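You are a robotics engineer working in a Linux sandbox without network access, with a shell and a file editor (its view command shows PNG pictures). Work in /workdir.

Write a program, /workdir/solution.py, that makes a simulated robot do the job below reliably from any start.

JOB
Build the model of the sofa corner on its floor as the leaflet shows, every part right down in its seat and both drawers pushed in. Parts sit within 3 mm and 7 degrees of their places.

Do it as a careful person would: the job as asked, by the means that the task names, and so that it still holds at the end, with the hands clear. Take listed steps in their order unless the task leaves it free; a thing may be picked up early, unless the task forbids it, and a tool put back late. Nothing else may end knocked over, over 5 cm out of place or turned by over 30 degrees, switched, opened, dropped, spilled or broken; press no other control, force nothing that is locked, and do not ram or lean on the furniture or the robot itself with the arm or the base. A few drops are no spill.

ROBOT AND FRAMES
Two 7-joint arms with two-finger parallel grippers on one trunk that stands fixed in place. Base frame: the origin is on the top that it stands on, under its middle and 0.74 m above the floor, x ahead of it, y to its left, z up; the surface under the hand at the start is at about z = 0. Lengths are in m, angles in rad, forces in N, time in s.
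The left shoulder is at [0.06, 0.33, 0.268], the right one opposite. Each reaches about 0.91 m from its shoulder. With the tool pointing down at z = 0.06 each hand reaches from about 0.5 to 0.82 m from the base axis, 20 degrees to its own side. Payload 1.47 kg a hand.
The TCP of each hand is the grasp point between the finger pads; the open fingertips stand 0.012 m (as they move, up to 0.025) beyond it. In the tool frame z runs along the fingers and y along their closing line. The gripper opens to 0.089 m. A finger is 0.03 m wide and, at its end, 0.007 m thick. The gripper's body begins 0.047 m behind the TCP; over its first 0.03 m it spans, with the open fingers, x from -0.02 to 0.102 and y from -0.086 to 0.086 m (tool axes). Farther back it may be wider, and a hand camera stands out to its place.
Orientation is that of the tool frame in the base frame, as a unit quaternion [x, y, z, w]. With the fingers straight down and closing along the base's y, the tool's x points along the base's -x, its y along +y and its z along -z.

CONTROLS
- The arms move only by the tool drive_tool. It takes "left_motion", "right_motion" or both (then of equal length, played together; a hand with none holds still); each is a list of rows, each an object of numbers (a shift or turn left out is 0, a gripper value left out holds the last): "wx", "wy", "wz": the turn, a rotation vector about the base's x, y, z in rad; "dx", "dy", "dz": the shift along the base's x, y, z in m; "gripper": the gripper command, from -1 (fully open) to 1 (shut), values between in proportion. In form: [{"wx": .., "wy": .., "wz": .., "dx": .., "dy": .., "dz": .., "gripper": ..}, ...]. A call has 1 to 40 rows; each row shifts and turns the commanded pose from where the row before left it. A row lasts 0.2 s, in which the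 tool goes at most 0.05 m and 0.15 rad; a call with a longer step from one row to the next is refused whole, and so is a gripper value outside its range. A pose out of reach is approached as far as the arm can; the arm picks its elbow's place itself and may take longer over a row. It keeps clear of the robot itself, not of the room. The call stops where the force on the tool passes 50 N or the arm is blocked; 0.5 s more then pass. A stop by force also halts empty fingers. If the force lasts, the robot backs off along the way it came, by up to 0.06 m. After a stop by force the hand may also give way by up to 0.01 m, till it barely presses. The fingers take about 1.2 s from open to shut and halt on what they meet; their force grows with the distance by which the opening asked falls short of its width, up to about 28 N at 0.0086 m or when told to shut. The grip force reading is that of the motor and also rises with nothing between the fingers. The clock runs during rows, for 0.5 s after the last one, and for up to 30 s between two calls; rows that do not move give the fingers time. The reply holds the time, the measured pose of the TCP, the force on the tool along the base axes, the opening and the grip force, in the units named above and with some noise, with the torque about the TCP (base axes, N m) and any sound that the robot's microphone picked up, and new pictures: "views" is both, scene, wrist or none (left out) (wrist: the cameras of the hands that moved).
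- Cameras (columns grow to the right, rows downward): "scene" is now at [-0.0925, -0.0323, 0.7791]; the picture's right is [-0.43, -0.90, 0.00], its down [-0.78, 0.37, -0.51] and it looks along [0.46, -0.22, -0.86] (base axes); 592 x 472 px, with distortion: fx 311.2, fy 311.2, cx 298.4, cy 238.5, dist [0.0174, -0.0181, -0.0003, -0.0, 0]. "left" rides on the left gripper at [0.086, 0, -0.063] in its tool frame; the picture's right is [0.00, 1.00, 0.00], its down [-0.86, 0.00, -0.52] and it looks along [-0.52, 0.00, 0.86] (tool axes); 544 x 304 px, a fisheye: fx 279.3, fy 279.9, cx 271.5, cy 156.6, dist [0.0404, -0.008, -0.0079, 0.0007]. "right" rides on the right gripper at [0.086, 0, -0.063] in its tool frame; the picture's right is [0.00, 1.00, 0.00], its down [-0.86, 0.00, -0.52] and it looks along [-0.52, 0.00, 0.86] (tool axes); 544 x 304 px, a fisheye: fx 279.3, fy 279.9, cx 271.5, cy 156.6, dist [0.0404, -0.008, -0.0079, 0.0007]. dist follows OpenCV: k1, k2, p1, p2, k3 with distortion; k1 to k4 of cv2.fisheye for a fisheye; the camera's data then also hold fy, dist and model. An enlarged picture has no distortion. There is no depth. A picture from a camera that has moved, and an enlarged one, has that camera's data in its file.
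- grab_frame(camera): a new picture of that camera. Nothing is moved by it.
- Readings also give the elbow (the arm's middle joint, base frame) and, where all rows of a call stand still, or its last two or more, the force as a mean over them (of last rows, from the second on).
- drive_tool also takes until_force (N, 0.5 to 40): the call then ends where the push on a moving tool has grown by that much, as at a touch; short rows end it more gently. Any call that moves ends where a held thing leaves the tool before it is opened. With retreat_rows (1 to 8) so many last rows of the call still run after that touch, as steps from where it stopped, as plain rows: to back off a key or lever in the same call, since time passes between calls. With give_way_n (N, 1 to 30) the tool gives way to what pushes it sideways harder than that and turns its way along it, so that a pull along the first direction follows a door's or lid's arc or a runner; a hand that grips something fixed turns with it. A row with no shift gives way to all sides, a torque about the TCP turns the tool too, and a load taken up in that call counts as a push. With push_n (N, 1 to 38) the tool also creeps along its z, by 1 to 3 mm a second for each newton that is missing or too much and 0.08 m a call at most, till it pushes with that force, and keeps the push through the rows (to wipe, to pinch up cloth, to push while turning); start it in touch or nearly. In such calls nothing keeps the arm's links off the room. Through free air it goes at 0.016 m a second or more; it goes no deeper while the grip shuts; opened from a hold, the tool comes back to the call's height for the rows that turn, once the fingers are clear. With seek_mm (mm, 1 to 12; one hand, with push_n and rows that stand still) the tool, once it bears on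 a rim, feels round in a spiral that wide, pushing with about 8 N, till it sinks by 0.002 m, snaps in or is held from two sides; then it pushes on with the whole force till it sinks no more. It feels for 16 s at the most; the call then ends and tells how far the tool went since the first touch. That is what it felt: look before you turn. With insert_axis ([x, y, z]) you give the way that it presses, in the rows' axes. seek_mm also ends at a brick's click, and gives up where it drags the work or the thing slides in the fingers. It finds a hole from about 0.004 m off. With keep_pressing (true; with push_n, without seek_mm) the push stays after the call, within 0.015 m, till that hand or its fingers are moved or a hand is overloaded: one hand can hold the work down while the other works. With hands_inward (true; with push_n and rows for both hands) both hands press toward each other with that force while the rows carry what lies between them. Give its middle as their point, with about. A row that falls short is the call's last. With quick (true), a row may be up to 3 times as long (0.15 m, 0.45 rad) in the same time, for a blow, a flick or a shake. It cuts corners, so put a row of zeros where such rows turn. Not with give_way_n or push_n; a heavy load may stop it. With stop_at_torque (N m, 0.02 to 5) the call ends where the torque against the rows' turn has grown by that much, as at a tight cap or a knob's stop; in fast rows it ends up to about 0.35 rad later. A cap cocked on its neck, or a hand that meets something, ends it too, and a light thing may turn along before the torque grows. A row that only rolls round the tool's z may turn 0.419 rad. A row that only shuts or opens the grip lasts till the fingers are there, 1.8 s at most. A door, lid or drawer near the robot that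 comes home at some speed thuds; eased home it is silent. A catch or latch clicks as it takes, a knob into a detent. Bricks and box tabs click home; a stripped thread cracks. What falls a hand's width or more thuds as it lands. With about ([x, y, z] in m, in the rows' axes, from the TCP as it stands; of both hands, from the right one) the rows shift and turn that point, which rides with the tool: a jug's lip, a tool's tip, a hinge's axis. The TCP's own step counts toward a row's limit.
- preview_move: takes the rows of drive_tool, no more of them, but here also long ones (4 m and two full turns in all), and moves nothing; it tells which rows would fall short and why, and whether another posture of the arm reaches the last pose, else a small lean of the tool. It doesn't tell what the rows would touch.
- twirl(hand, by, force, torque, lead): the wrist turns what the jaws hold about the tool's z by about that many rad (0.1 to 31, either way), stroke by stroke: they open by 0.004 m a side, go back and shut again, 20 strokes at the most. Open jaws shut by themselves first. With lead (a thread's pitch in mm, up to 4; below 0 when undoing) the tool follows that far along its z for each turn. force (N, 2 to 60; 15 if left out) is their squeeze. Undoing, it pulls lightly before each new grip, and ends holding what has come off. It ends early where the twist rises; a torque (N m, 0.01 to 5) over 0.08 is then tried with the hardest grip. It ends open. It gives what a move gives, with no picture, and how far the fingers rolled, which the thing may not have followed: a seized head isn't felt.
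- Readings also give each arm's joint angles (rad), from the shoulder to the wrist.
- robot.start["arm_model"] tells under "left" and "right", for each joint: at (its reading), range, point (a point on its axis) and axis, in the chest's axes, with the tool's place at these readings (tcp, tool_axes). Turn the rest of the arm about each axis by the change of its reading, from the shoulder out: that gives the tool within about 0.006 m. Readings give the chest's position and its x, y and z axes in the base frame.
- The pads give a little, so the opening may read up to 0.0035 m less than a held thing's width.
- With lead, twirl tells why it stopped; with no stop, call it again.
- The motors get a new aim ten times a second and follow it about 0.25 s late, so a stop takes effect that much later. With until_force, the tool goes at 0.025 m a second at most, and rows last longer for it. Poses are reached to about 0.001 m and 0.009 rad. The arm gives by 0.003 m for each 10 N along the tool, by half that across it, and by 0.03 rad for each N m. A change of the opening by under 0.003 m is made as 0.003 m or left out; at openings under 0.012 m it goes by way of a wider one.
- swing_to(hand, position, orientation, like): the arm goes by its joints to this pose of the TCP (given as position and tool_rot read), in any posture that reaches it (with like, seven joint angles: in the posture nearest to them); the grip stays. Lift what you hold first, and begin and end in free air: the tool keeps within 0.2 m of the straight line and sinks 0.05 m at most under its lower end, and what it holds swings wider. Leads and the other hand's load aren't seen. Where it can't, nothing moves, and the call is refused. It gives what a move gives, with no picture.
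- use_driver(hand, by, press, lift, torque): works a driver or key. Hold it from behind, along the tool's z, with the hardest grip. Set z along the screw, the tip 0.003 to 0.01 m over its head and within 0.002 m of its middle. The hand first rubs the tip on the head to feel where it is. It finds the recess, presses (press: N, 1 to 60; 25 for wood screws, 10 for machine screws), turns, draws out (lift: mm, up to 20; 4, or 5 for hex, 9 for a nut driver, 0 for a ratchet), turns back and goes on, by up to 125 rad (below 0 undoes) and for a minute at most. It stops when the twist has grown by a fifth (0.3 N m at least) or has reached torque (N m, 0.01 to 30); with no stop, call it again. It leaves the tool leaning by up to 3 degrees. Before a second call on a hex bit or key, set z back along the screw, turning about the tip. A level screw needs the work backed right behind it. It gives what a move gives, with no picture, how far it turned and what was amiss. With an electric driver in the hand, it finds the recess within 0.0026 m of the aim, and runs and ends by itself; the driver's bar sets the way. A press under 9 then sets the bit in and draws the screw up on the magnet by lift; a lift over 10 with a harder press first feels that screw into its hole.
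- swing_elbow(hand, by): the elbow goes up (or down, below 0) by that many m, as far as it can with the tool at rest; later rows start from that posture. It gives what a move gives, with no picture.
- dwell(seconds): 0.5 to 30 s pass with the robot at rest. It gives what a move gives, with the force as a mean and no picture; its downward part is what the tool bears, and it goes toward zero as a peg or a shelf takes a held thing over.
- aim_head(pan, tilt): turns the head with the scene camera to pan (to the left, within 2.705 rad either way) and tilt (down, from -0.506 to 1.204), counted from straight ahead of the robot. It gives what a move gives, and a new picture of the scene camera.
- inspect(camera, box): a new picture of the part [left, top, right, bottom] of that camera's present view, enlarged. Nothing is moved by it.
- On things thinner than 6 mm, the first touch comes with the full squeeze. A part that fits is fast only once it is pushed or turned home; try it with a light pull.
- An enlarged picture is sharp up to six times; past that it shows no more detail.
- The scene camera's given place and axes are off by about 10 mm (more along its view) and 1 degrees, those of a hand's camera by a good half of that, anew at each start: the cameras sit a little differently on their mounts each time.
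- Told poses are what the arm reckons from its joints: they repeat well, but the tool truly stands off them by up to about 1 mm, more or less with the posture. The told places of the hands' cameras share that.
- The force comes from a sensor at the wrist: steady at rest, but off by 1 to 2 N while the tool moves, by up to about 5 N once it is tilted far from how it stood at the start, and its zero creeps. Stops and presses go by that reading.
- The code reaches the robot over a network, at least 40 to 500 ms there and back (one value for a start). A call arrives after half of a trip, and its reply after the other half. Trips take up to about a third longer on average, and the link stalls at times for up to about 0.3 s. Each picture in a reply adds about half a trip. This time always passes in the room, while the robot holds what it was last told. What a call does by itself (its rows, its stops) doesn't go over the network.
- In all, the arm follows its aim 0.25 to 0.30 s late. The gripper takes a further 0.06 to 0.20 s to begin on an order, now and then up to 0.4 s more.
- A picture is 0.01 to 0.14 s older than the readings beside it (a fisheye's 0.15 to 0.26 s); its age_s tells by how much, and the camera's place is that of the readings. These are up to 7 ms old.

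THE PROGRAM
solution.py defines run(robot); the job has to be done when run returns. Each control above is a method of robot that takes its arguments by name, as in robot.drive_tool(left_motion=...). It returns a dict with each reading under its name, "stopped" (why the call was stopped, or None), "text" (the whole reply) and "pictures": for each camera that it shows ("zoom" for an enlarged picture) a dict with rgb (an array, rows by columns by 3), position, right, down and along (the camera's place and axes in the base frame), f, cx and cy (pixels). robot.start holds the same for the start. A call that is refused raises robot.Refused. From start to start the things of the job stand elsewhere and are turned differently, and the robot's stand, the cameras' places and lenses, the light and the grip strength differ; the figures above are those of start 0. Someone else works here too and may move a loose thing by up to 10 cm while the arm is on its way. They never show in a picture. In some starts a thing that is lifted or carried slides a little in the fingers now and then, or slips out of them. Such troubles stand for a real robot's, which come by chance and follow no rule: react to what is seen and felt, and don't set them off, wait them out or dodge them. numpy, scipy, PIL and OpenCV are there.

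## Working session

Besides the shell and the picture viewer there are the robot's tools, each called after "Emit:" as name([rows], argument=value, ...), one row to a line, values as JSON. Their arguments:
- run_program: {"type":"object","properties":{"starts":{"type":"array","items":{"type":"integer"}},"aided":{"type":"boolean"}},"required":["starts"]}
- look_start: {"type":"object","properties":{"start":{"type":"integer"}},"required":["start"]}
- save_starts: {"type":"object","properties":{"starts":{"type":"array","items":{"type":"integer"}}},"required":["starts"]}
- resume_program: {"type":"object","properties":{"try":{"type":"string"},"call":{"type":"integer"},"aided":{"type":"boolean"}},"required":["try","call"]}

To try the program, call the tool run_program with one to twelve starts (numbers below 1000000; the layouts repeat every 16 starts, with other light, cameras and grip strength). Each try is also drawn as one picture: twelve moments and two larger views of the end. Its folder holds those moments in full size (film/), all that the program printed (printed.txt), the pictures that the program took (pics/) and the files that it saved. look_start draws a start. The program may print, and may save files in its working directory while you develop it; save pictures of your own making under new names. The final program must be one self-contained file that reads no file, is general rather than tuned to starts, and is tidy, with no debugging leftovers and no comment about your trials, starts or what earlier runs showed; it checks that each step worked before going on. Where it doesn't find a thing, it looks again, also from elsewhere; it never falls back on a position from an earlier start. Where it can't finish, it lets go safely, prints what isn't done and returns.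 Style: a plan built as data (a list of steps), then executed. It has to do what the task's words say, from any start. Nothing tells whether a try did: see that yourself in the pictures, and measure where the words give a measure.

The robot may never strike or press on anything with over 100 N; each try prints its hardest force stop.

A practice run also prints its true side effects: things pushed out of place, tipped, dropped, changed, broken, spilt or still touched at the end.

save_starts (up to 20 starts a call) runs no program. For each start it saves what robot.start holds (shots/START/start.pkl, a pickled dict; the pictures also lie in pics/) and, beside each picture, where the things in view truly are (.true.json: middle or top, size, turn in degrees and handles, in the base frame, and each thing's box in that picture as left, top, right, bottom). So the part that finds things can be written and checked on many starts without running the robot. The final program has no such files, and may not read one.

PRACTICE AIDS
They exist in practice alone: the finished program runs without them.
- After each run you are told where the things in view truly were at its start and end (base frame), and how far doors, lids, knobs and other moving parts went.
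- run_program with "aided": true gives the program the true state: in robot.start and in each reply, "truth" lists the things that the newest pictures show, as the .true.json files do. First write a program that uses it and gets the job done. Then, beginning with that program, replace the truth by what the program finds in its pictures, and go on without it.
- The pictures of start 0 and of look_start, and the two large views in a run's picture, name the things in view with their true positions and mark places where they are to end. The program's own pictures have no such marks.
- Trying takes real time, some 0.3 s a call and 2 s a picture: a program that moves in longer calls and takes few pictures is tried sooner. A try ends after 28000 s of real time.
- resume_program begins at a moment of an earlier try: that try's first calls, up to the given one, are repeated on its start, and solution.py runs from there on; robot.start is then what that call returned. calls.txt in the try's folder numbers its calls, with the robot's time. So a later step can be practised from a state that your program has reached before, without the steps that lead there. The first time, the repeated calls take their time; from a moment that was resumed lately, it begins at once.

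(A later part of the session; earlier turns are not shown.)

Emit:
run_program(starts=[31,32,33,34,35,36,37,38,39,40,41,42])

```text
start 31: the program ran to its end; ended at 1717 s after 1061 calls; force stops 0; side effects: none; picture: runs/040_start31/film.png
truly, at the start (base frame, m): model sofa leg middle [0.096, -0.07, 0.02], turned -23.0 degrees; model sofa leg middle [0.073, 0.064, 0.02], turned 39.0 degrees; model sofa leg middle [0.111, 0.014, 0.02], turned 48.0 degrees; model sofa leg middle [0.143, -0.091, 0.02], turned -84.0 degrees; model sofa base middle [0.07, 0.16, 0.012], turned 166.0 degrees; model seat pad middle [0.217, 0.293, 0.007], turned 132.0 degrees; model armrest middle [0.376, 0.25, 0.016], turned -141.0 degrees; model seat pad middle [0.312, 0.115, 0.007], turned 49.0 degrees; model armrest middle [0.342, 0.348, 0.016], turned -40.0 degrees; model sofa back middle [0.538, 0.201, 0.025], turned 7.0 degrees; model table trestle middle [0.306, -0.387, 0.025], turned -76.0 degrees; model table trestle middle [0.195, -0.445, 0.025], turned -78.0 degrees; model table top middle [0.124, -0.196, 0.005], turned -117.0 degrees; model lamp stand middle [0.545, -0.616, 0.056], turned 179.0 degrees; model lampshade middle [0.395, -0.622, 0.014], turned -44.0 degrees; model sideboard middle [0.476, -0.266, 0.039], turned -101.0 degrees
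truly, at the end (base frame, m): model sofa leg middle [0.323, -0.054, 0.039], turned -21.0 degrees; model sofa leg middle [0.324, -0.186, 0.039], turned -75.0 degrees; model sofa base middle [0.341, -0.12, 0.064], turned -90.0 degrees; model seat pad middle [0.333, -0.153, 0.075], turned 90.0 degrees; model armrest middle [0.333, -0.045, 0.084], turned -90.0 degrees; model seat pad middle [0.333, -0.087, 0.075], turned 90.0 degrees; model armrest middle [0.333, -0.195, 0.084], turned -90.0 degrees; model sofa back middle [0.362, -0.12, 0.093], turned -90.0 degrees; model table trestle middle [0.246, -0.087, 0.045], turned -90.0 degrees; model table trestle middle [0.245, -0.152, 0.045], turned -90.0 degrees; model table top middle [0.246, -0.12, 0.067], turned -90.0 degrees; model lamp stand middle [0.362, 0.0, 0.076], turned -111.0 degrees; model lampshade middle [0.362, 0.0, 0.134], turned 59.0 degrees; model sideboard middle [0.366, -0.272, 0.059], turned -90.0 degrees; model drawer middle [0.358, -0.248, 0.076], turned -90.0 degrees; model drawer middle [0.358, -0.296, 0.076], turned -90.0 degrees
left 5 [0.17 0.12 0.24 0.2  0.13]
right 5 [0.54 0.17 0.26 0.09 0.32]
On the way with the leg: the right arm was stopped: stopped in row 8 (right hand): the held thing left the tool; the commanded pose is now the measured one.
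front right leg: the leg slipped out of the fingers.
On the way with the trestle: the right arm was stopped: stopped in row 6 (right hand): the held thing left the tool; the commanded pose is now the measured one.
right trestle: the trestle slipped out of the fingers.
right trestle: the trestle may have toppled.
right trestle: the trestle is not clearly seen in its seat.
lampshade: the lampshade has been moved.
On the way with the sideboard: the right arm was stopped: stopped in row 8 (right hand): the held thing left the tool; the commanded pose is now the measured one.
sideboard: the sideboard slipped out of the fingers.
right drawer: the drawer doesn't go into its seat.
1571 s
The model is built.

start 32: the program ran to its end; ended at 1126 s after 692 calls; force stops 0; side effects: none; picture: runs/040_start32/film.png
truly, at the start (base frame, m): model sofa leg middle [0.103, -0.178, 0.02], turned -41.0 degrees; model sofa leg middle [0.363, -0.011, 0.02], turned -155.0 degrees; model sofa leg middle [0.365, 0.296, 0.02], turned -65.0 degrees; model sofa leg middle [0.581, 0.06, 0.02], turned -95.0 degrees; model sofa base middle [0.294, 0.036, 0.012], turned -88.0 degrees; model seat pad middle [0.435, 0.094, 0.007], turned -94.0 degrees; model armrest middle [0.161, 0.176, 0.016], turned -69.0 degrees; model seat pad middle [0.44, 0.01, 0.007], turned -35.0 degrees; model armrest middle [0.265, 0.18, 0.016], turned -81.0 degrees; model sofa back middle [0.452, -0.23, 0.025], turned -90.0 degrees; model table trestle middle [0.134, -0.47, 0.025], turned -86.0 degrees; model table trestle middle [0.209, -0.496, 0.025], turned -58.0 degrees; model table top middle [0.13, -0.715, 0.005], turned -74.0 degrees; model lamp stand middle [0.374, -0.65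, 0.056], turned 41.0 degrees; model lampshade middle [0.143, -0.549, 0.014], turned 105.0 degrees; model sideboard middle [0.328, -0.55, 0.039], turned 128.0 degrees
truly, at the end (base frame, m): model sofa leg middle [0.358, -0.154, 0.039], turned -26.0 degrees; model sofa leg middle [0.324, -0.285, 0.039], turned 175.0 degrees; model sofa leg middle [0.324, -0.154, 0.039], turned -95.0 degrees; model sofa leg middle [0.358, -0.285, 0.039], turned -140.0 degrees; model sofa base middle [0.341, -0.219, 0.064], turned -90.0 degrees; model seat pad middle [0.333, -0.252, 0.075], turned -90.0 degrees; model armrest middle [0.333, -0.144, 0.084], turned -90.0 degrees; model seat pad middle [0.333, -0.187, 0.075], turned -90.0 degrees; model armrest middle [0.332, -0.295, 0.084], turned -90.0 degrees; model sofa back middle [0.362, -0.219, 0.093], turned -90.0 degrees; model table trestle middle [0.246, -0.252, 0.045], turned 90.0 degrees; model table trestle middle [0.246, -0.188, 0.045], turned 90.0 degrees; model table top middle [0.246, -0.219, 0.067], turned 90.0 degrees; model lamp stand middle [0.362, -0.099, 0.076], turned 130.0 degrees; model lampshade middle [0.363, -0.099, 0.134], turned -150.0 degrees; model sideboard middle [0.367, -0.372, 0.059], turned -90.0 degrees
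left 5 [0.58 0.62 0.33 0.46 0.24]
right 5 [0.47 0.24 0.44 0.29 0.35]
right drawer: the drawer is not clearly seen in its seat.
1170 s
The model is built.

start 33: the program ran to its end; ended at 998 s after 652 calls; force stops 0; side effects: none; picture: runs/040_start33/film.png
truly, at the start (base frame, m): model sofa leg middle [0.365, 0.152, 0.02], turned 170.0 degrees; model sofa leg middle [0.13, -0.056, 0.02], turned -151.0 degrees; model sofa leg middle [0.468, -0.131, 0.02], turned 126.0 degrees; model sofa leg middle [0.136, -0.169, 0.02], turned 99.0 degrees; model sofa base middle [0.295, 0.036, 0.012], turned -87.0 degrees; model seat pad middle [0.093, 0.2, 0.007], turned 69.0 degrees; model armrest middle [0.106, 0.047, 0.016], turned -70.0 degrees; model seat pad middle [0.375, 0.001, 0.007], turned -104.0 degrees; model armrest middle [0.165, 0.129, 0.016], turned -11.0 degrees; model sofa back middle [0.328, 0.291, 0.025], turned -14.0 degrees; model table trestle middle [0.149, -0.384, 0.025], turned -95.0 degrees; model table trestle middle [0.173, -0.517, 0.025], turned -103.0 degrees; model table top middle [0.301, -0.503, 0.005], turned 94.0 degrees; model lamp stand middle [0.238, -0.767, 0.056], turned -54.0 degrees; model lampshade middle [0.03, -0.573, 0.014], turned -107.0 degrees; model sideboard middle [0.387, -0.513, 0.039], turned -97.0 degrees
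truly, at the end (base frame, m): model sofa leg middle [0.323, -0.285, 0.039], turned 124.0 degrees; model sofa leg middle [0.357, -0.286, 0.039], turned 149.0 degrees; model sofa leg middle [0.323, -0.154, 0.039], turned 96.0 degrees; model sofa leg middle [0.357, -0.154, 0.039], turned 114.0 degrees; model sofa base middle [0.341, -0.22, 0.064], turned -90.0 degrees; model seat pad middle [0.332, -0.253, 0.075], turned -90.0 degrees; model armrest middle [0.332, -0.296, 0.084], turned 90.0 degrees; model seat pad middle [0.333, -0.187, 0.075], turned -90.0 degrees; model armrest middle [0.333, -0.145, 0.084], turned -90.0 degrees; model sofa back middle [0.362, -0.22, 0.093], turned -90.0 degrees; model table trestle middle [0.245, -0.252, 0.045], turned 90.0 degrees; model table trestle middle [0.246, -0.187, 0.045], turned 90.0 degrees; model table top middle [0.246, -0.219, 0.067], turned 90.0 degrees; model lamp stand middle [0.362, -0.1, 0.076], turned 21.0 degrees; model lampshade middle [0.363, -0.1, 0.134], turned 28.0 degrees; model sideboard middle [0.366, -0.371, 0.059], turned -90.0 degrees
left 5 [0.2  0.45 0.22 0.34 0.33]
right 5 [0.26 0.14 0.34 0.1  0.06]
1126 s
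The model is built.

start 34: the program ran to its end; ended at 1381 s after 745 calls; force stops 0; side effects: none; picture: runs/040_start34/film.png
truly, at the start (base frame, m): model sofa leg middle [0.078, 0.147, 0.02], turned 157.0 degrees; model sofa leg middle [0.338, 0.259, 0.02], turned 160.0 degrees; model sofa leg middle [0.388, 0.183, 0.02], turned 52.0 degrees; model sofa leg middle [0.326, 0.184, 0.02], turned -147.0 degrees; model sofa base middle [0.3, 0.032, 0.012], turned -88.0 degrees; model seat pad middle [0.382, -0.023, 0.007], turned -175.0 degrees; model armrest middle [0.153, -0.075, 0.016], turned -153.0 degrees; model seat pad middle [0.549, 0.0, 0.007], turned 9.0 degrees; model armrest middle [0.397, 0.045, 0.016], turned -106.0 degrees; model sofa back middle [0.552, 0.144, 0.025], turned -161.0 degrees; model table trestle middle [0.116, -0.428, 0.025], turned -94.0 degrees; model table trestle middle [0.215, -0.559, 0.025], turned -123.0 degrees; model table top middle [0.109, -0.51, 0.005], turned -135.0 degrees; model lamp stand middle [0.59, -0.668, 0.056], turned 77.0 degrees; model lampshade middle [0.162, -0.623, 0.014], turned -169.0 degrees; model sideboard middle [0.344, -0.514, 0.039], turned -28.0 degrees
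truly, at the end (base frame, m): model sofa leg middle [0.358, -0.286, 0.039], turned 23.0 degrees; model sofa leg middle [0.323, -0.154, 0.039], turned 123.0 degrees; model sofa leg middle [0.358, -0.154, 0.039], turned 22.0 degrees; model sofa leg middle [0.324, -0.286, 0.039], turned 167.0 degrees; model sofa base middle [0.34, -0.219, 0.064], turned -90.0 degrees; model seat pad middle [0.332, -0.252, 0.075], turned -90.0 degrees; model armrest middle [0.332, -0.295, 0.084], turned -90.0 degrees; model seat pad middle [0.332, -0.187, 0.075], turned 90.0 degrees; model armrest middle [0.333, -0.144, 0.084], turned -90.0 degrees; model sofa back middle [0.362, -0.22, 0.093], turned -90.0 degrees; model table trestle middle [0.246, -0.252, 0.045], turned 90.0 degrees; model table trestle middle [0.246, -0.188, 0.045], turned -90.0 degrees; model table top middle [0.246, -0.22, 0.067], turned 90.0 degrees; model lamp stand middle [0.362, -0.1, 0.076], turned 152.0 degrees; model lampshade middle [0.362, -0.099, 0.134], turned -65.0 degrees; model sideboard middle [0.366, -0.372, 0.059], turned -90.0 degrees
left 5 [0.7  0.38 0.31 0.39 0.58]
right 5 [0.27 0.84 0.28 0.37 0.18]
left trestle: the trestle is not clearly seen in its seat.
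table top: the table top has been moved.
1243 s
The model is built.

start 35: the program ran to its end; ended at 1345 s after 775 calls; force stops 0; side effects: none; picture: runs/040_start35/film.png
truly, at the start (base frame, m): model sofa leg middle [0.446, 0.23, 0.02], turned 29.0 degrees; model sofa leg middle [0.079, 0.167, 0.02], turned 50.0 degrees; model sofa leg middle [0.121, 0.23, 0.02], turned -71.0 degrees; model sofa leg middle [0.449, 0.314, 0.02], turned 83.0 degrees; model sofa base middle [0.294, 0.256, 0.012], turned -96.0 degrees; model seat pad middle [0.388, 0.433, 0.007], turned -112.0 degrees; model armrest middle [0.56, 0.263, 0.016], turned 63.0 degrees; model seat pad middle [0.382, 0.191, 0.007], turned 87.0 degrees; model armrest middle [0.548, 0.323, 0.016], turned -32.0 degrees; model sofa back middle [0.478, 0.116, 0.025], turned 94.0 degrees; model table trestle middle [0.16, -0.243, 0.025], turned -129.0 degrees; model table trestle middle [0.287, -0.282, 0.025], turned -109.0 degrees; model table top middle [0.069, -0.143, 0.005], turned -85.0 degrees; model lamp stand middle [0.281, -0.48, 0.056], turned -138.0 degrees; model lampshade middle [0.195, -0.323, 0.014], turned -139.0 degrees; model sideboard middle [0.586, -0.373, 0.039], turned -85.0 degrees
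truly, at the end (base frame, m): model sofa leg middle [0.323, 0.046, 0.039], turned 30.0 degrees; model sofa leg middle [0.357, 0.046, 0.039], turned 36.0 degrees; model sofa leg middle [0.358, -0.086, 0.039], turned -86.0 degrees; model sofa leg middle [0.323, -0.087, 0.039], turned 67.0 degrees; model sofa base middle [0.34, -0.021, 0.064], turned -90.0 degrees; model seat pad middle [0.331, -0.053, 0.075], turned -90.0 degrees; model armrest middle [0.332, -0.096, 0.084], turned 90.0 degrees; model seat pad middle [0.331, 0.012, 0.075], turned 90.0 degrees; model armrest middle [0.332, 0.054, 0.084], turned -90.0 degrees; model sofa back middle [0.361, -0.021, 0.093], turned -90.0 degrees; model table trestle middle [0.246, 0.012, 0.045], turned -90.0 degrees; model table trestle middle [0.246, -0.052, 0.045], turned -90.0 degrees; model table top middle [0.246, -0.02, 0.067], turned -90.0 degrees; model lamp stand middle [0.363, 0.101, 0.076], turned -49.0 degrees; model lampshade middle [0.363, 0.101, 0.134], turned -154.0 degrees; model sideboard middle [0.367, -0.172, 0.059], turned -90.0 degrees
left 5 [0.25 0.25 0.19 0.15 0.23]
right 5 [0.5  0.21 0.15 0.26 0.36]
On the way with the pad: the left arm was stopped: stopped in row 7 (left hand): the held thing left the tool; the commanded pose is now the measured one.
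left seat pad: the pad slipped out of the fingers.
sofa back: the back doesn't go into its seat.
1243 s
The model is built.

start 36: the program ran to its end; ended at 1088 s after 708 calls; force stops 0; side effects: none; picture: runs/040_start36/film.png
truly, at the start (base frame, m): model sofa leg middle [0.425, 0.297, 0.02], turned 161.0 degrees; model sofa leg middle [0.332, 0.465, 0.02], turned -76.0 degrees; model sofa leg middle [0.435, 0.361, 0.02], turned -34.0 degrees; model sofa leg middle [0.161, 0.322, 0.02], turned -122.0 degrees; model sofa base middle [0.318, 0.351, 0.012], turned -103.0 degrees; model seat pad middle [0.206, 0.516, 0.007], turned 77.0 degrees; model armrest middle [0.29, 0.507, 0.016], turned 122.0 degrees; model seat pad middle [0.133, 0.204, 0.007], turned -151.0 degrees; model armrest middle [0.473, 0.117, 0.016], turned 160.0 degrees; model sofa back middle [0.508, 0.452, 0.025], turned 88.0 degrees; model table trestle middle [0.153, -0.095, 0.025], turned -75.0 degrees; model table trestle middle [0.208, -0.25, 0.025], turned -94.0 degrees; model table top middle [0.069, -0.144, 0.005], turned 99.0 degrees; model lamp stand middle [0.234, -0.205, 0.056], turned -166.0 degrees; model lampshade middle [0.361, -0.447, 0.014], turned -4.0 degrees; model sideboard middle [0.477, -0.032, 0.039], turned 89.0 degrees
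truly, at the end (base frame, m): model sofa leg middle [0.358, 0.145, 0.039], turned 134.0 degrees; model sofa leg middle [0.323, 0.014, 0.039], turned -150.0 degrees; model sofa leg middle [0.323, 0.146, 0.039], turned -64.0 degrees; model sofa leg middle [0.357, 0.014, 0.039], turned 178.0 degrees; model sofa base middle [0.34, 0.079, 0.064], turned -90.0 degrees; model seat pad middle [0.332, 0.111, 0.075], turned 90.0 degrees; model armrest middle [0.333, 0.155, 0.084], turned 90.0 degrees; model seat pad middle [0.333, 0.046, 0.075], turned 90.0 degrees; model armrest middle [0.332, 0.004, 0.084], turned 90.0 degrees; model sofa back middle [0.362, 0.079, 0.093], turned -90.0 degrees; model table trestle middle [0.246, 0.112, 0.045], turned -90.0 degrees; model table trestle middle [0.246, 0.048, 0.045], turned -90.0 degrees; model table top middle [0.246, 0.079, 0.067], turned 90.0 degrees; model lamp stand middle [0.362, 0.2, 0.076], turned -121.0 degrees; model lampshade middle [0.363, 0.2, 0.134], turned 72.0 degrees; model sideboard middle [0.367, -0.073, 0.059], turned -90.0 degrees
right 6 [0.55 0.48 0.34 0.23 0.31 0.41]
left 5 [0.19 0.27 0.44 0.29 0.42]
right seat pad: the right hand can't reach the pad that way.
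left trestle: the trestle is not clearly seen in its seat.
1201 s
The model is built.

start 37: the program ran to its end; ended at 2146 s after 1154 calls; force stops 0; side effects: none; picture: runs/040_start37/film.png
truly, at the start (base frame, m): model sofa leg middle [0.227, 0.218, 0.02], turned -65.0 degrees; model sofa leg middle [0.112, -0.18, 0.02], turned 147.0 degrees; model sofa leg middle [0.046, -0.182, 0.02], turned -52.0 degrees; model sofa base middle [0.413, 0.233, 0.012], turned 156.0 degrees; model seat pad middle [0.425, -0.188, 0.007], turned 154.0 degrees; model armrest middle [0.122, 0.11, 0.016], turned 60.0 degrees; model seat pad middle [0.248, 0.021, 0.007], turned -133.0 degrees; model armrest middle [0.299, -0.061, 0.016], turned -56.0 degrees; model sofa back middle [0.376, 0.062, 0.025], turned -104.0 degrees; model table trestle middle [0.177, -0.526, 0.025], turned -68.0 degrees; model table trestle middle [0.177, -0.609, 0.025], turned -79.0 degrees; model table top middle [0.032, -0.531, 0.005], turned -64.0 degrees; model lamp stand middle [0.146, -0.687, 0.056], turned 134.0 degrees; model lampshade middle [0.421, -0.486, 0.014], turned -96.0 degrees; model sideboard middle [0.27, -0.552, 0.039], turned -176.0 degrees; model drawer middle [0.271, -0.687, 0.01], turned 113.0 degrees
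truly, at the end (base frame, m): model sofa leg middle [0.308, -0.336, 0.039], turned -139.0 degrees; model sofa leg middle [0.274, -0.204, 0.039], turned 177.0 degrees; model sofa leg middle [0.273, -0.336, 0.039], turned -8.0 degrees; model sofa base middle [0.291, -0.27, 0.064], turned -90.0 degrees; model seat pad middle [0.284, -0.302, 0.075], turned 90.0 degrees; model armrest middle [0.283, -0.195, 0.084], turned -90.0 degrees; model seat pad middle [0.283, -0.237, 0.075], turned 90.0 degrees; model armrest middle [0.284, -0.345, 0.084], turned -90.0 degrees; model sofa back middle [0.313, -0.269, 0.093], turned -90.0 degrees; model table trestle middle [0.196, -0.302, 0.045], turned 90.0 degrees; model table trestle middle [0.196, -0.238, 0.045], turned 90.0 degrees; model table top middle [0.197, -0.269, 0.067], turned 90.0 degrees; model lamp stand middle [0.311, -0.15, 0.076], turned -105.0 degrees; model lampshade middle [0.312, -0.15, 0.134], turned -33.0 degrees; model sideboard middle [0.317, -0.422, 0.059], turned -90.0 degrees; model drawer middle [0.308, -0.398, 0.076], turned -90.0 degrees
left 5 [0.11 0.39 0.23 0.24 0.25]
right 4 [0.51 0.4  0.16 0.16]
front right leg: the leg can't be taken as it was seen.
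right seat pad: the pad has been moved.
sofa back: the back is not clearly seen in its seat.
left drawer: the drawer doesn't go into its seat.
left drawer: the drawer may have toppled.
vase: it needs a closer look.
sideboard: it needs a closer look.
vase: the vase is not where it was seen.
right drawer: the drawer is not clearly seen in its seat.
1785 s
The model is built.

start 38: the program ran to its end; ended at 2893 s after 1617 calls; force stops 0; side effects: none; picture: runs/040_start38/film.png
truly, at the start (base frame, m): model sofa leg middle [0.27, 0.158, 0.02], turned 45.0 degrees; model sofa leg middle [0.145, -0.235, 0.02], turned -125.0 degrees; model sofa leg middle [0.138, 0.037, 0.02], turned -139.0 degrees; model sofa leg middle [0.355, 0.197, 0.02], turned 74.0 degrees; model sofa base middle [0.31, 0.043, 0.012], turned -85.0 degrees; model seat pad middle [0.561, 0.125, 0.007], turned -34.0 degrees; model armrest middle [0.233, 0.24, 0.016], turned 50.0 degrees; model seat pad middle [0.505, 0.038, 0.007], turned -162.0 degrees; model armrest middle [0.321, 0.209, 0.016], turned -2.0 degrees; model sofa back middle [0.408, 0.074, 0.025], turned -104.0 degrees; model table trestle middle [0.13, -0.41, 0.025], turned -76.0 degrees; model table trestle middle [0.224, -0.524, 0.025], turned -85.0 degrees; model table top middle [0.355, -0.512, 0.005], turned -113.0 degrees; model lamp stand middle [0.115, -0.524, 0.056], turned -11.0 degrees; model lampshade middle [0.159, -0.694, 0.014], turned 142.0 degrees; model sideboard middle [0.271, -0.658, 0.039], turned -80.0 degrees
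truly, at the end (base frame, m): model sofa leg middle [0.324, -0.286, 0.039], turned -15.0 degrees; model sofa leg middle [0.358, -0.154, 0.039], turned -109.0 degrees; model sofa leg middle [0.323, -0.154, 0.039], turned -94.0 degrees; model sofa leg middle [0.358, -0.286, 0.039], turned 28.0 degrees; model sofa base middle [0.34, -0.22, 0.064], turned -90.0 degrees; model seat pad middle [0.332, -0.187, 0.075], turned -89.0 degrees; model armrest middle [0.333, -0.295, 0.084], turned 90.0 degrees; model seat pad middle [0.333, -0.253, 0.075], turned 90.0 degrees; model armrest middle [0.332, -0.144, 0.084], turned -90.0 degrees; model sofa back middle [0.361, -0.22, 0.093], turned -90.0 degrees; model table trestle middle [0.246, -0.252, 0.045], turned 90.0 degrees; model table trestle middle [0.246, -0.188, 0.045], turned -90.0 degrees; model table top middle [0.247, -0.219, 0.067], turned -90.0 degrees; model lamp stand middle [0.363, -0.099, 0.076], turned 95.0 degrees; model lampshade middle [0.363, -0.099, 0.134], turned -113.0 degrees; model sideboard middle [0.366, -0.372, 0.059], turned -90.0 degrees
left 5 [0.24 0.23 0.11 0.2  0.14]
right 5 [0.94 0.24 0.26 0.23 0.22]
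lamp stand: the lamp stand is not clearly seen in its seat.
left drawer: the drawer has shifted in the fingers.
left drawer: the drawer may have toppled.
left drawer: the sideboard doesn't look as it did.
vase: it needs a closer look.
sideboard: it needs a closer look.
vase: the vase has been moved.
vase: the vase is not where it was seen.
vase: the vase is not where it was seen.
left drawer: the drawer is not where it was seen.
2143 s
The model is built.

start 39: the program ran to its end; ended at 2298 s after 1515 calls; force stops 0; side effects: none; picture: runs/040_start39/film.png
truly, at the start (base frame, m): model sofa leg middle [0.132, 0.116, 0.02], turned -154.0 degrees; model sofa leg middle [0.066, 0.191, 0.02], turned -37.0 degrees; model sofa leg middle [0.361, 0.408, 0.02], turned 96.0 degrees; model sofa leg middle [0.291, 0.448, 0.02], turned -87.0 degrees; model sofa base middle [0.312, 0.247, 0.012], turned -105.0 degrees; model seat pad middle [0.472, 0.45, 0.007], turned -102.0 degrees; model armrest middle [0.23, 0.389, 0.016], turned 135.0 degrees; model seat pad middle [0.464, 0.115, 0.007], turned 88.0 degrees; model armrest middle [0.361, 0.475, 0.016], turned 30.0 degrees; model sofa back middle [0.541, 0.295, 0.025], turned -142.0 degrees; model table trestle middle [0.128, -0.142, 0.025], turned -92.0 degrees; model table trestle middle [0.185, -0.335, 0.025], turned -69.0 degrees; model table top middle [0.307, -0.302, 0.005], turned -83.0 degrees; model lamp stand middle [0.1, -0.427, 0.056], turned -54.0 degrees; model lampshade middle [0.254, -0.481, 0.014], turned -132.0 degrees; model sideboard middle [0.394, -0.325, 0.039], turned -100.0 degrees
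truly, at the end (base frame, m): model sofa leg middle [0.358, -0.086, 0.039], turned 164.0 degrees; model sofa leg middle [0.324, -0.086, 0.039], turned 60.0 degrees; model sofa leg middle [0.324, 0.046, 0.039], turned -161.0 degrees; model sofa base middle [0.34, -0.021, 0.064], turned -90.0 degrees; model seat pad middle [0.332, 0.011, 0.075], turned -90.0 degrees; model armrest middle [0.333, 0.054, 0.084], turned 90.0 degrees; model seat pad middle [0.332, -0.054, 0.075], turned 90.0 degrees; model armrest middle [0.333, -0.096, 0.084], turned -90.0 degrees; model sofa back middle [0.362, -0.021, 0.093], turned -90.0 degrees; model table trestle middle [0.246, -0.052, 0.045], turned -90.0 degrees; model table trestle middle [0.246, 0.012, 0.045], turned 90.0 degrees; model table top middle [0.247, -0.021, 0.067], turned -90.0 degrees; model lamp stand middle [0.362, 0.1, 0.076], turned -60.0 degrees; model lampshade middle [0.362, 0.1, 0.134], turned -43.0 degrees; model sideboard middle [0.366, -0.172, 0.059], turned -90.0 degrees; model drawer middle [0.349, -0.45, 0.01], turned -81.0 degrees
left 5 [0.35 0.19 0.49 0.21 0.32]
right 5 [0.77 0.3  0.34 0.52 0.32]
lamp stand: the lamp stand doesn't go into its seat.
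lamp stand: the lamp stand may have toppled.
lamp stand: the lamp stand has shifted in the fingers.
lamp stand: the lamp stand may have toppled.
lamp stand: the lamp stand doesn't go into its seat.
lamp stand: the lamp stand may have toppled.
lamp stand: the lamp stand has shifted in the fingers.
left drawer: the drawer has shifted in the fingers.
left drawer: the drawer may have toppled.
left drawer: the sideboard doesn't look as it did.
vase: it needs a closer look.
sideboard: it needs a closer look.
vase: the vase is not where it was seen.
Stopped: no vase is to be seen.
1912 s
Not done: vase, left drawer, right drawer, window.

start 40: the program ran to its end; ended at 1717 s after 950 calls; force stops 0; side effects: none; picture: runs/040_start40/film.png
truly, at the start (base frame, m): model sofa leg middle [0.17, 0.207, 0.02], turned 166.0 degrees; model sofa leg middle [0.496, -0.056, 0.02], turned 74.0 degrees; model sofa leg middle [0.165, -0.001, 0.02], turned 58.0 degrees; model sofa leg middle [0.336, -0.034, 0.02], turned 161.0 degrees; model sofa base middle [0.32, 0.089, 0.012], turned 66.0 degrees; model seat pad middle [0.459, 0.136, 0.007], turned 93.0 degrees; model armrest middle [0.16, 0.116, 0.016], turned -22.0 degrees; model seat pad middle [0.477, -0.152, 0.007], turned 1.0 degrees; model armrest middle [0.456, 0.219, 0.016], turned 19.0 degrees; model sofa back middle [0.567, 0.027, 0.025], turned -74.0 degrees; model table trestle middle [0.235, -0.47, 0.025], turned -77.0 degrees; model table trestle middle [0.159, -0.467, 0.025], turned -54.0 degrees; model table top middle [0.379, -0.538, 0.005], turned -90.0 degrees; model lamp stand middle [0.291, -0.567, 0.056], turned -53.0 degrees; model lampshade middle [0.214, -0.618,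 0.014], turned 13.0 degrees; model sideboard middle [0.114, -0.592, 0.039], turned -100.0 degrees
truly, at the end (base frame, m): model sofa leg middle [0.358, -0.154, 0.039], turned 122.0 degrees; model sofa leg middle [0.357, -0.286, 0.039], turned 44.0 degrees; model sofa leg middle [0.323, -0.286, 0.039], turned -3.0 degrees; model sofa leg middle [0.323, -0.154, 0.039], turned 131.0 degrees; model sofa base middle [0.341, -0.22, 0.064], turned -90.0 degrees; model seat pad middle [0.333, -0.187, 0.075], turned 90.0 degrees; model armrest middle [0.334, -0.144, 0.084], turned -90.0 degrees; model seat pad middle [0.333, -0.253, 0.075], turned -90.0 degrees; model armrest middle [0.334, -0.294, 0.084], turned 90.0 degrees; model sofa back middle [0.362, -0.22, 0.093], turned -90.0 degrees; model table trestle middle [0.246, -0.188, 0.045], turned -90.0 degrees; model table trestle middle [0.246, -0.252, 0.045], turned 90.0 degrees; model table top middle [0.247, -0.22, 0.067], turned -90.0 degrees; model lamp stand middle [0.363, -0.1, 0.076], turned 34.0 degrees; model lampshade middle [0.363, -0.1, 0.134], turned 118.0 degrees; model sideboard middle [0.523, -0.044, 0.02], turned -89.0 degrees
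left 5 [0.12 0.12 0.26 0.34 0.13]
right 4 [0.39 0.32 0.24 0.16]
left drawer: the sideboard doesn't look as it did.
On the way with the drawer: the right arm was stopped: stopped in row 5 (right hand): the held thing left the tool; the commanded pose is now the measured one.
left drawer: the drawer slipped out of the fingers.
vase: it needs a closer look.
sideboard: it needs a closer look.
On the way with the sideboard: the right arm was stopped: stopped in row 35 (right hand): the held thing left the tool; the commanded pose is now the measured one.
sideboard: the sideboard slipped out of the fingers.
Stopped: no sideboard is to be seen.
1670 s
Not done: sideboard, vase, left drawer, right drawer, window.

start 41: the program ran to its end; ended at 1243 s after 793 calls; force stops 0; side effects: none; picture: runs/040_start41/film.png
truly, at the start (base frame, m): model sofa leg middle [0.035, -0.118, 0.02], turned -170.0 degrees; model sofa leg middle [0.329, 0.267, 0.02], turned 59.0 degrees; model sofa leg middle [0.42, 0.169, 0.02], turned -47.0 degrees; model sofa leg middle [0.562, -0.009, 0.02], turned 165.0 degrees; model sofa base middle [0.308, 0.044, 0.012], turned -94.0 degrees; model seat pad middle [0.391, 0.004, 0.007], turned -101.0 degrees; model armrest middle [0.561, 0.049, 0.016], turned -137.0 degrees; model seat pad middle [0.438, 0.246, 0.007], turned -152.0 degrees; model armrest middle [0.392, 0.089, 0.016], turned 70.0 degrees; model sofa back middle [0.469, 0.037, 0.025], turned -89.0 degrees; model table trestle middle [0.279, -0.457, 0.025], turned -95.0 degrees; model table trestle middle [0.259, -0.531, 0.025], turned -80.0 degrees; model table top middle [0.072, -0.54, 0.005], turned -60.0 degrees; model lamp stand middle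 [0.245, -0.687, 0.056], turned 173.0 degrees; model lampshade middle [0.213, -0.583, 0.014], turned -74.0 degrees; model sideboard middle [0.39, -0.513, 0.039], turned -90.0 degrees
truly, at the end (base frame, m): model sofa leg middle [0.324, -0.286, 0.039], turned 44.0 degrees; model sofa leg middle [0.323, -0.154, 0.039], turned -47.0 degrees; model sofa leg middle [0.358, -0.287, 0.039], turned -165.0 degrees; model sofa base middle [0.34, -0.221, 0.064], turned -90.0 degrees; model seat pad middle [0.332, -0.188, 0.075], turned -90.0 degrees; model armrest middle [0.332, -0.296, 0.084], turned -90.0 degrees; model seat pad middle [0.332, -0.253, 0.075], turned 90.0 degrees; model armrest middle [0.332, -0.146, 0.084], turned 90.0 degrees; model sofa back middle [0.362, -0.221, 0.093], turned -90.0 degrees; model table trestle middle [0.246, -0.188, 0.045], turned -90.0 degrees; model table trestle middle [0.246, -0.252, 0.045], turned 90.0 degrees; model table top middle [0.246, -0.22, 0.067], turned 90.0 degrees; model lamp stand middle [0.362, -0.1, 0.076], turned -113.0 degrees; model lampshade middle [0.362, -0.1, 0.134], turned 15.0 degrees; model sideboard middle [0.367, -0.372, 0.059], turned -90.0 degrees; model drawer middle [0.359, -0.349, 0.076], turned -90.0 degrees
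left 5 [0.12 0.16 0.35 0.14 0.13]
right 5 [0.55 0.54 0.46 0.2  0.17]
sideboard: the sideboard is not clearly seen in its seat.
On the way with the sideboard: the right arm was stopped: stopped in row 5 (right hand): the held thing left the tool; the commanded pose is now the measured one.
sideboard: the sideboard slipped out of the fingers.
On the way with the drawer: the right arm was stopped: stopped in row 7 (right hand): the held thing left the tool; the commanded pose is now the measured one.
right drawer: the drawer slipped out of the fingers.
1247 s
The model is built.

start 42: the program ran to its end; ended at 1557 s after 903 calls; force stops 0; side effects: none; picture: runs/040_start42/film.png
truly, at the start (base frame, m): model sofa leg middle [0.063, -0.155, 0.02], turned 144.0 degrees; model sofa leg middle [0.151, -0.295, 0.006], turned 125.0 degrees; model sofa leg middle [0.421, 0.041, 0.02], turned 147.0 degrees; model sofa leg middle [0.108, 0.111, 0.02], turned 60.0 degrees; model sofa base middle [0.34, 0.08, 0.012], turned -92.0 degrees; model seat pad middle [0.445, 0.187, 0.007], turned -106.0 degrees; model armrest middle [0.347, 0.23, 0.016], turned 27.0 degrees; model seat pad middle [0.475, -0.251, 0.007], turned -67.0 degrees; model armrest middle [0.171, 0.205, 0.016], turned 137.0 degrees; model sofa back middle [0.479, 0.024, 0.025], turned 80.0 degrees; model table trestle middle [0.115, -0.404, 0.025], turned -94.0 degrees; model table trestle middle [0.194, -0.55, 0.025], turned -78.0 degrees; model table top middle [0.297, -0.508, 0.005], turned -97.0 degrees; model lamp stand middle [0.409, -0.779, 0.056], turned 57.0 degrees; model lampshade middle [0.141, -0.706, 0.014], turned 153.0 degrees; model sideboard middle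 [0.1, -0.571, 0.039], turned 70.0 degrees
truly, at the end (base frame, m): model sofa leg middle [0.357, -0.154, 0.039], turned -122.0 degrees; model sofa leg middle [0.323, -0.286, 0.039], turned 90.0 degrees; model sofa leg middle [0.323, -0.154, 0.039], turned 132.0 degrees; model sofa leg middle [0.358, -0.286, 0.039], turned -15.0 degrees; model sofa base middle [0.34, -0.221, 0.064], turned -90.0 degrees; model seat pad middle [0.332, -0.188, 0.075], turned -90.0 degrees; model armrest middle [0.332, -0.145, 0.084], turned 90.0 degrees; model seat pad middle [0.332, -0.254, 0.075], turned -90.0 degrees; model armrest middle [0.333, -0.295, 0.084], turned 90.0 degrees; model sofa back middle [0.362, -0.221, 0.093], turned -90.0 degrees; model table trestle middle [0.246, -0.252, 0.045], turned 90.0 degrees; model table trestle middle [0.246, -0.188, 0.045], turned 90.0 degrees; model table top middle [0.246, -0.221, 0.067], turned -90.0 degrees; model lamp stand middle [0.363, -0.1, 0.076], turned 132.0 degrees; model lampshade middle [0.363, -0.1, 0.134], turned -77.0 degrees; model sideboard middle [0.367, -0.372, 0.059], turned -90.0 degrees
left 5 [0.25 0.19 0.18 0.08 0.26]
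right 5 [0.58 0.54 0.3  0.32 0.17]
front right leg: the leg can't be taken as it was seen.
front right leg: the leg may have toppled.
On the way with the pad: the right arm was stopped: stopped in row 8 (right hand): the held thing left the tool; the commanded pose is now the measured one.
right seat pad: the pad slipped out of the fingers.
1521 s
The model is built.
```

```bash
cd /workdir; cat dev/p1_all.txt | grep -i "detour\|drag\|fail\|Error" | cut -c1-160; for n in 37 38 39 40; do echo "#### $n"; awk '/^== left drawer/{f=1} f{print} /^review/{if(f) exit}' runs/040_start$n/log.txt | cut -c1-190 | head -32; done
```

```text
   0 right drawer DETOUR [ 0.63 -0.59] R w43 t-15/-15 m9/9 h[0, 2, 9] so14 to [ 0.28 -0.57] R w12 t-0/-0 m9/9 h[0, -30, 3] so47 5.0s
   1 right trestle DETOUR [ 0.15 -0.38] R w12 t-30/-30 m9/9 h[0, 7, 33] so14 to [0.37 0.09] L w48 t-0/-0 m9/5 h[0, 0, 17] so22 8.5s
   3 lampshade DETOUR [ 0.2  -0.32] L w36 t-15/-15 m9/5 h[0, 3, 8] so14 to [ 0.46 -0.12] R w36 t-0/-0 m9/9 h[0, 0, 5] so24 23.2s
   5 right trestle DETOUR [ 0.17 -0.53] R w48 t-0/-0 m9/9 h[0, 0, 17] so14 to [0.31 0.15] L w48 t-30/-30 m9/5 h[-2, 0, 25] so22 8.6s
   5 right drawer DETOUR [ 0.38 -0.74] R w43 t-0/-0 m9/9 h[0, 2, 6] so14 to [0.31 0.15] R w12 t-0/-0 m9/9 h[0, -30, 3] so47 3.4s
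   6 right drawer DETOUR [ 0.4  -0.61] R w43 t-0/-0 m9/9 h[0, 2, 6] so14 to [0.37 0.15] R w12 t-0/-0 m9/9 h[0, -30, 3] so47 3.5s
   10 front right leg DETOUR [ 0.16 -0.29] L w13 t-23/-24 m9/9 h[0, -4, 16] so14 to [0.58 0.04] FAIL [0.58 0.06] 27.2s
   10 right trestle DETOUR [ 0.12 -0.4 ] R w12 t-30/-30 m9/9 h[0, -28, 30] so14 to [0.43 0.06] L w48 t0/0 m9/5 h[0, 0, 17] so22 8.3s
   11 right drawer DETOUR [ 0.36 -0.73] R w43 t-0/-0 m9/9 h[0, 2, 6] so14 to [0.4  0.06] R w12 t-0/-0 m9/9 h[0, -30, 3] so47 3.7s
#### 37
== left drawer t 1230.40 1308
seat R drawer from [ 271. -687.   10.] w12 t-0/-0 m9/9 h[0, -30, 3] so47 to [ 307.23 -397.49   66.6 ] [0. 0. 1.]
look drawer [-0.4  -0.98  0.  ] -0.45 0.91 0.77
grip 12.10 12.00 [ 0.38  0.   -0.04 -0.03  0.18  0.18] 0.64 0.85 0.21
held drawer [-0.06  0.   -0.08  0.07 -0.51 -0.21] 0.77 [-0.16  0.31] 0.76 [-0.18  1.04] 0.74
floor [-0.04 -0.26 -0.36  0.15  0.53 -0.01] [0.21 0.7  0.38] 0.81 0.12
carrier [0. 0. 0. 0. 0. 0.] [1.5 1.5 0.4] 0.00 0.00
insert True short 32.85 off [-32.85  -0.68   0.04   1.43   2.98  -1.34] [ 1.2 -0.2 -0.5]
held drawer [-0.    0.   -0.01  0.06 -0.37 -0.17] 0.76 [-0.02 -0.3 ] 0.76 [ 0.01 -0.97] 0.76
floor [-0.1  -0.25 -0.48  0.21  0.67  0.01] [0.2  0.67 0.38] 0.82 0.12
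carrier [-0.65  0.31 -0.   -0.04 -0.08  0.1 ] [0.67 1.36 0.4 ] 1.00 0.07
insert True short 32.77 off [-32.77   0.12   0.29  -0.69   0.63  -1.28] [ 2.4 -0.4  0.3]
held drawer [ 0.02 -0.    0.01  0.02 -0.31 -0.08] 0.75 [ 0.01 -0.4 ] 0.77 [ 0.03 -1.16] 0.77
floor [ 0.14 -0.26 -0.33  0.14  0.47  0.07] [0.22 0.69 0.38] 0.82 0.12
carrier [-0.66  0.32 -0.   -0.05 -0.09  0.12] [0.68 1.35 0.4 ] 1.00 0.07
insert True short 17.51 off [-17.51  -0.16  -1.2   -0.5    0.25  -1.29] [ 1.9 -0.5 -0.2]
held drawer [-0.02  0.   -0.04  0.03 -0.77 -0.11] 0.84 [-0.1  -0.82] 0.90 [  0.17 -14.71] 0.80
floor [-0.06 -0.31 -0.29  0.16  0.37 -0.19] [0.21 0.69 0.38] 0.82 0.12
carrier [-0.11  0.05  0.    0.    0.    0.02] [0.88 1.38 0.4 ] 0.16 0.07
insert True short 12.15 off [-12.15  -0.03   1.69  -0.53   1.54  -0.81] [ 2.  -0.3 -0.7]
held drawer [ 0.01 -0.   -0.    0.02 -0.   -0.09] 0.68 [-0.   -0.01] 0.68 [  0.32 -23.75] 0.75
floor [ 0.08 -0.27 -0.28  0.14  0.37 -0.13] [0.21 0.69 0.38] 0.82 0.12
carrier [-0.44  0.21 -0.   -0.01 -0.03  0.08] [0.84 1.38 0.4 ] 0.20 0.07
insert True short 9.66 off [-9.66  1.59  0.08  5.48 -6.5  -0.87] [ 1.8 -0.5 -0.6]
held drawer [ 0.01 -0.    0.01  0.06  0.28 -0.15] 0.68 [0.02 0.22] 0.68 [  0.41 -28.09] 0.80
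floor [-0.13 -0.34 -0.42  0.19  0.55 -0.17] [0.21 0.68 0.38] 0.82 0.12
carrier [ 0.3  -0.16 -0.    0.01  0.03 -0.09] [0.76 1.36 0.4 ] 0.21 0.09
insert True short 4.42 off [-4.42 -1.46 -0.16 -0.81  1.87 -0.49] [ 1.9 -0.5 -0.7]
held drawer [ 0.02 -0.    0.01  0.03 -0.01 -0.07] 0.68 [ 0.03 -0.09] 0.68 [  0.54 -37.98] 0.76
floor [-0.03 -0.17 -0.26  0.13  0.33 -0.05] [0.21 0.68 0.38] 0.82 0.12
carrier [-0.38  0.18  0.   -0.04 -0.09  0.06] [1.5 1.5 0.4] 0.00 0.00
TROUBLE the drawer doesn't go into its seat
#### 38
== left drawer t 960.80 1049
seat R drawer from [ 286. -804.   10.] w12 t-0/-0 m9/9 h[0, -30, 3] so47 to [ 357.21 -347.68   66.6 ] [0. 0. 1.]
look drawer [-0.33 -0.39 -0.  ] 0.33 0.88 1.00
grip 12.10 12.00 [ 0.15 -0.01 -0.16 -0.54  1.26 -1.11] 0.02 0.95 0.93
held drawer [-0.07 -0.04  0.07 -0.35 -0.38  0.09] 0.96
floor [-0.16 -0.1   0.03  0.01 -0.05 -0.26] [0.4  0.28 0.54] 0.73 0.06
carrier [ 0.73  0.75 -0.04 -0.12  0.15  3.32] [0.19 0.21 0.3 ] 0.99 0.32
insert True short 26.30 off [-26.3    0.09  -0.19   1.02   0.52  -5.14] [-0.7  0.9  0.3]
held drawer [-0.    0.01  0.03 -0.17  0.22  0.33] 0.99
floor [-0.29 -0.13 -0.34  0.37  0.23 -0.12] [0.46 0.3  0.48] 0.76 0.07
carrier [ 0.59  0.58 -0.03 -0.09  0.16  3.67] [0.2  0.24 0.3 ] 0.97 0.35
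insert True short 28.28 off [-28.28   0.07  -0.22   0.53   0.68   2.05] [-1.   0.9  0.5]
held drawer [-0.05 -0.01 -0.02 -0.33  1.11  0.72] 0.99
floor [-0.05  0.02 -0.18  0.16  0.14  0.1 ] [0.45 0.29 0.45] 0.81 0.07
carrier [ 0.23  0.58  0.06 -0.1   0.12  1.42] [0.17 0.22 0.24] 0.98 0.36
insert True short 9.49 off [-9.48  0.37  1.44  0.34  1.35  3.36] [-1.6  1.1  0.2]
held drawer [ 0.02  0.08  0.06  0.04 -0.17  0.59] 0.37 [ 0.21 -0.01] 0.35 [ -1.69 179.94] 0.40
TROUBLE the drawer has shifted in the fingers
== left drawer t 1012.70 1084
held drawer [-0.04 -0.03 -0.02 -0.01  0.18 -0.38] 0.35 [-1.18 -0.01] 0.37 [  5.35 167.25] 0.39
set down [-0.93 -4.15 34.11 -7.7  -9.04 -2.42]
TROUBLE the drawer may have toppled
== left drawer t 1025.40 1091
== left drawer t 1245.80 1335
set down R drawer from [ 399. -612.   10.] w43 t-0/-0 m9/9 h[0, 2, 6] so14 to [370. 150.   0.] [0. 0. 1.]
look drawer [-0.55 -0.45  0.  ] 0.18 0.98 1.00
grip 42.80 42.80 [ 0.47  0.03 -0.55 -2.21 -3.54  7.67] 0.01 0.97 0.77
held drawer [ 0.06 -0.05 -0.02 -0.84 -1.48  1.88] 0.98
set down [ 0.44 -0.25  0.75 -2.06  2.58 -3.87]
== left drawer t 1309.50 1359
seat R drawer from [370. 150.  10.] w12 t-0/-0 m9/9 h[0, -30, 3] so47 to [ 357.21 -347.68   66.6 ] [0. 0. 1.]
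look drawer [ 0.24 -0.16 -0.  ] -0.14 0.93 1.00
#### 39
== left drawer t 1305.40 1342
seat R drawer from [ 520. -559.   10.] w12 t-0/-0 m9/9 h[0, -30, 3] so47 to [ 358.29 -147.78   66.6 ] [0. 0. 1.]
look drawer [0.46 0.28 0.  ] -0.39 0.95 0.76
grip 12.00 12.00 [ 0.72 -0.   -0.15 -0.08 -1.68  0.13] 0.64 0.90 0.21
held drawer [-0.01 -0.   -0.05 -0.05 -1.13  0.17] 0.80 [-0.1 -0.7] 0.80 [-0.06 -2.03] 0.80
floor [-0.84 -0.76 -0.38  0.25  0.51 -0.89] [0.19 0.71 0.39] 0.90 0.11
carrier [ 0.65 -0.05  0.04 -0.02  0.08 -0.34] [0.42 0.83 0.35] 0.99 0.12
insert True short 36.60 off [-36.59  -0.51   0.13  -2.43   0.12   0.25] [ 0.7 -0.5 -0.2]
held drawer [ 0.02  0.    0.   -0.01 -0.41 -0.  ] 0.82 [-0.01 -0.43] 0.82 [ 0.02 -1.42] 0.82
floor [-0.58 -0.9  -0.61  0.3   0.82 -0.92] [0.18 0.7  0.39] 0.90 0.11
carrier [ 0.33  0.13  0.04 -0.06  0.02 -0.4 ] [0.42 0.81 0.35] 0.99 0.12
insert True short 36.66 off [-36.66   0.56  -0.31  -2.68  -0.28   0.34] [ 0.1 -0.6  0.5]
held drawer [-0.01 -0.   -0.03 -0.01 -0.39  0.01] 0.81 [-0.06 -0.13] 0.81 [-0.07 -0.3 ] 0.81
floor [-0.71 -0.72 -0.47  0.25  0.64 -1.02] [0.19 0.7  0.39] 0.90 0.11
carrier [ 0.38  0.48  0.09 -0.09  0.01  0.48] [0.4  0.77 0.35] 0.99 0.13
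insert True short 18.26 off [-18.26  -0.21   0.01   3.54  -2.75   1.52] [-0.6  0.8  2.3]
held drawer [ 0.01  0.   -0.01  0.03 -0.11 -0.1 ] 0.53 [-0.77 -1.41] 0.48 [  0.22 -24.86] 0.78
TROUBLE the drawer has shifted in the fingers
== left drawer t 1346.50 1366
held drawer [-0.03 -0.   -0.02  0.03 -0.43 -0.1 ] 0.51 [-0.03 -0.36] 0.51 [  0.24 -21.83] 0.88
set down [-0.85 -0.29  0.63 -2.37 -1.32  1.49]
TROUBLE the drawer may have toppled
== left drawer t 1361.40 1372
rivals drawer [([0.0, 0.0, 1.0], np.float64(0.265)), ([0.0, 0.0, 1.0], np.float64(-0.222))]
found drawer [ 519.43 -560.82    9.85] [0. 0. 1.] 171.35 ([0.6, 0.61, 0.6], 0.68)
== left drawer t 1385.00 1389
seat R drawer from [ 350. -449.   10.] w12 t-0/-0 m9/9 h[0, -30, 3] so47 to [ 358.29 -147.78   66.6 ] [0. 0. 1.]
look drawer [0.53 0.24 0.  ] 0.34 0.86 1.00
grip 12.00 12.00 [-0.19 -0.04  0.49  0.42 -1.92 -3.68] 0.64 0.83 0.92
held drawer [-0.05 -0.04  0.15  0.06 -1.71 -0.64] 0.97
floor [ 0.05 -0.36 -0.59  0.74  0.39  0.4 ] [0.37 0.3  0.4 ] 0.78 0.11
carrier [-0.44  0.09  0.01 -0.   -0.05  0.35] [0.23 0.3  0.39] 0.44 0.40
#### 40
== left drawer t 907.80 1004
seat R drawer from [ 325. -641.   10.] w12 t-0/-0 m9/9 h[0, -30, 3] so47 to [ 356.88 -347.98   66.6 ] [0. 0. 1.]
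look drawer [-1.3  -0.74  0.  ] -0.09 0.75 1.00
grip 11.90 12.00 [-0.24  0.07 -0.08  0.53  1.55  5.98] 0.38 0.92 0.92
held drawer [-0.04 -0.11  1.87  0.1  -0.79 -1.49] 0.48 [ 1.87 -0.79] 0.80 [  0.38 -52.86] 0.96
floor [-0.39 -0.2  -0.13  0.12  0.18 -0.64] [0.48 0.29 0.6 ] 0.81 0.04
carrier [ 0.17  0.29 -0.11 -0.03  0.04  1.9 ] [0.16 0.19 0.21] 0.99 0.31
insert True short 33.15 off [-33.15   0.16   0.4   -1.6   -1.97  -2.39] [ 0.2 -0.9  1.1]
held drawer [-0.01 -0.02 -0.03  0.2  -0.46 -0.84] 0.86 [-0.09 -0.79] 0.87 [ -1.36 -45.85] 0.98
floor [-0.15 -0.36 -0.06  0.1   0.08 -0.47] [0.56 0.3  0.65] 0.70 0.05
carrier [ 0.44  0.58 -0.12 -0.08  0.07  2.45] [0.2  0.22 0.3 ] 0.96 0.33
insert True short 33.69 off [-33.69  -0.19   0.15  -1.33   0.42  -2.27] [ 0.7 -0.8  0.6]
held drawer [ 0.01  0.01 -0.02  0.16 -0.68 -0.46] 0.87 [-0.05 -0.83] 0.88 [ -1.5  -51.15] 0.99
floor [-0.45 -0.1  -0.1   0.12  0.14 -0.63] [0.56 0.3  0.65] 0.86 0.04
carrier [ 0.42  0.53 -0.16 -0.07  0.06  2.7 ] [0.18 0.21 0.26] 0.96 0.34
insert True short 32.95 off [-32.95   0.38   0.85  -1.22   1.12  -1.89] [ 0.5 -1.   0.5]
held drawer [-0.01 -0.   -0.03  0.06 -0.54 -0.39] 0.88 [-0.08 -0.83] 0.88 [ -1.47 -49.6 ] 0.99
floor [ 0.01 -0.44 -0.05  0.11  0.07 -0.61] [0.51 0.28 0.61] 0.78 0.06
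carrier [ 0.35  0.62 -0.14 -0.12  0.1   2.16] [0.17 0.2  0.23] 0.91 0.34
insert True short 20.33 off [-20.33   0.15  -0.7   -1.13  -0.39   7.02] [ 0.2 -1.1  0.6]
held drawer [-0.09 -0.01 -0.12 -0.1   0.16  0.4 ] 0.85 [-0.28 -1.03] 0.94 [ -1.52 -43.68] 0.99
floor [-0.44 -0.34 -0.11  0.13  0.16 -0.57] [0.53 0.3  0.63] 0.87 0.04
carrier [ 0.47  0.99 -0.05 -0.12  0.06  0.58] [0.24 0.31 0.39] 0.52 0.32
TROUBLE the sideboard doesn't look as it did
== left drawer t 958.40 1041
slip 0.00 stopped in row 5 (right hand): the held thing left the tool; the commanded pose is now the measured one [ 281.28 -439.81   81.11]
TROUBLE the drawer slipped out of the fingers
== left drawer t 960.40 1043
rivals drawer [([0.0, 0.0, 1.0], np.float64(0.587)), ([0.0, 0.0, 1.0], np.float64(-0.003))]
rivals drawer [([0.0, 0.0, 1.0], np.float64(0.409)), ([0.0, 0.0, 1.0], np.float64(-0.131))]
found drawer [ 268.76 -368.47   39.85] [0. 0. 1.] -103.92 ([0.39, 0.61, 0.63], 0.92)
== left drawer t 1002.90 1082
```

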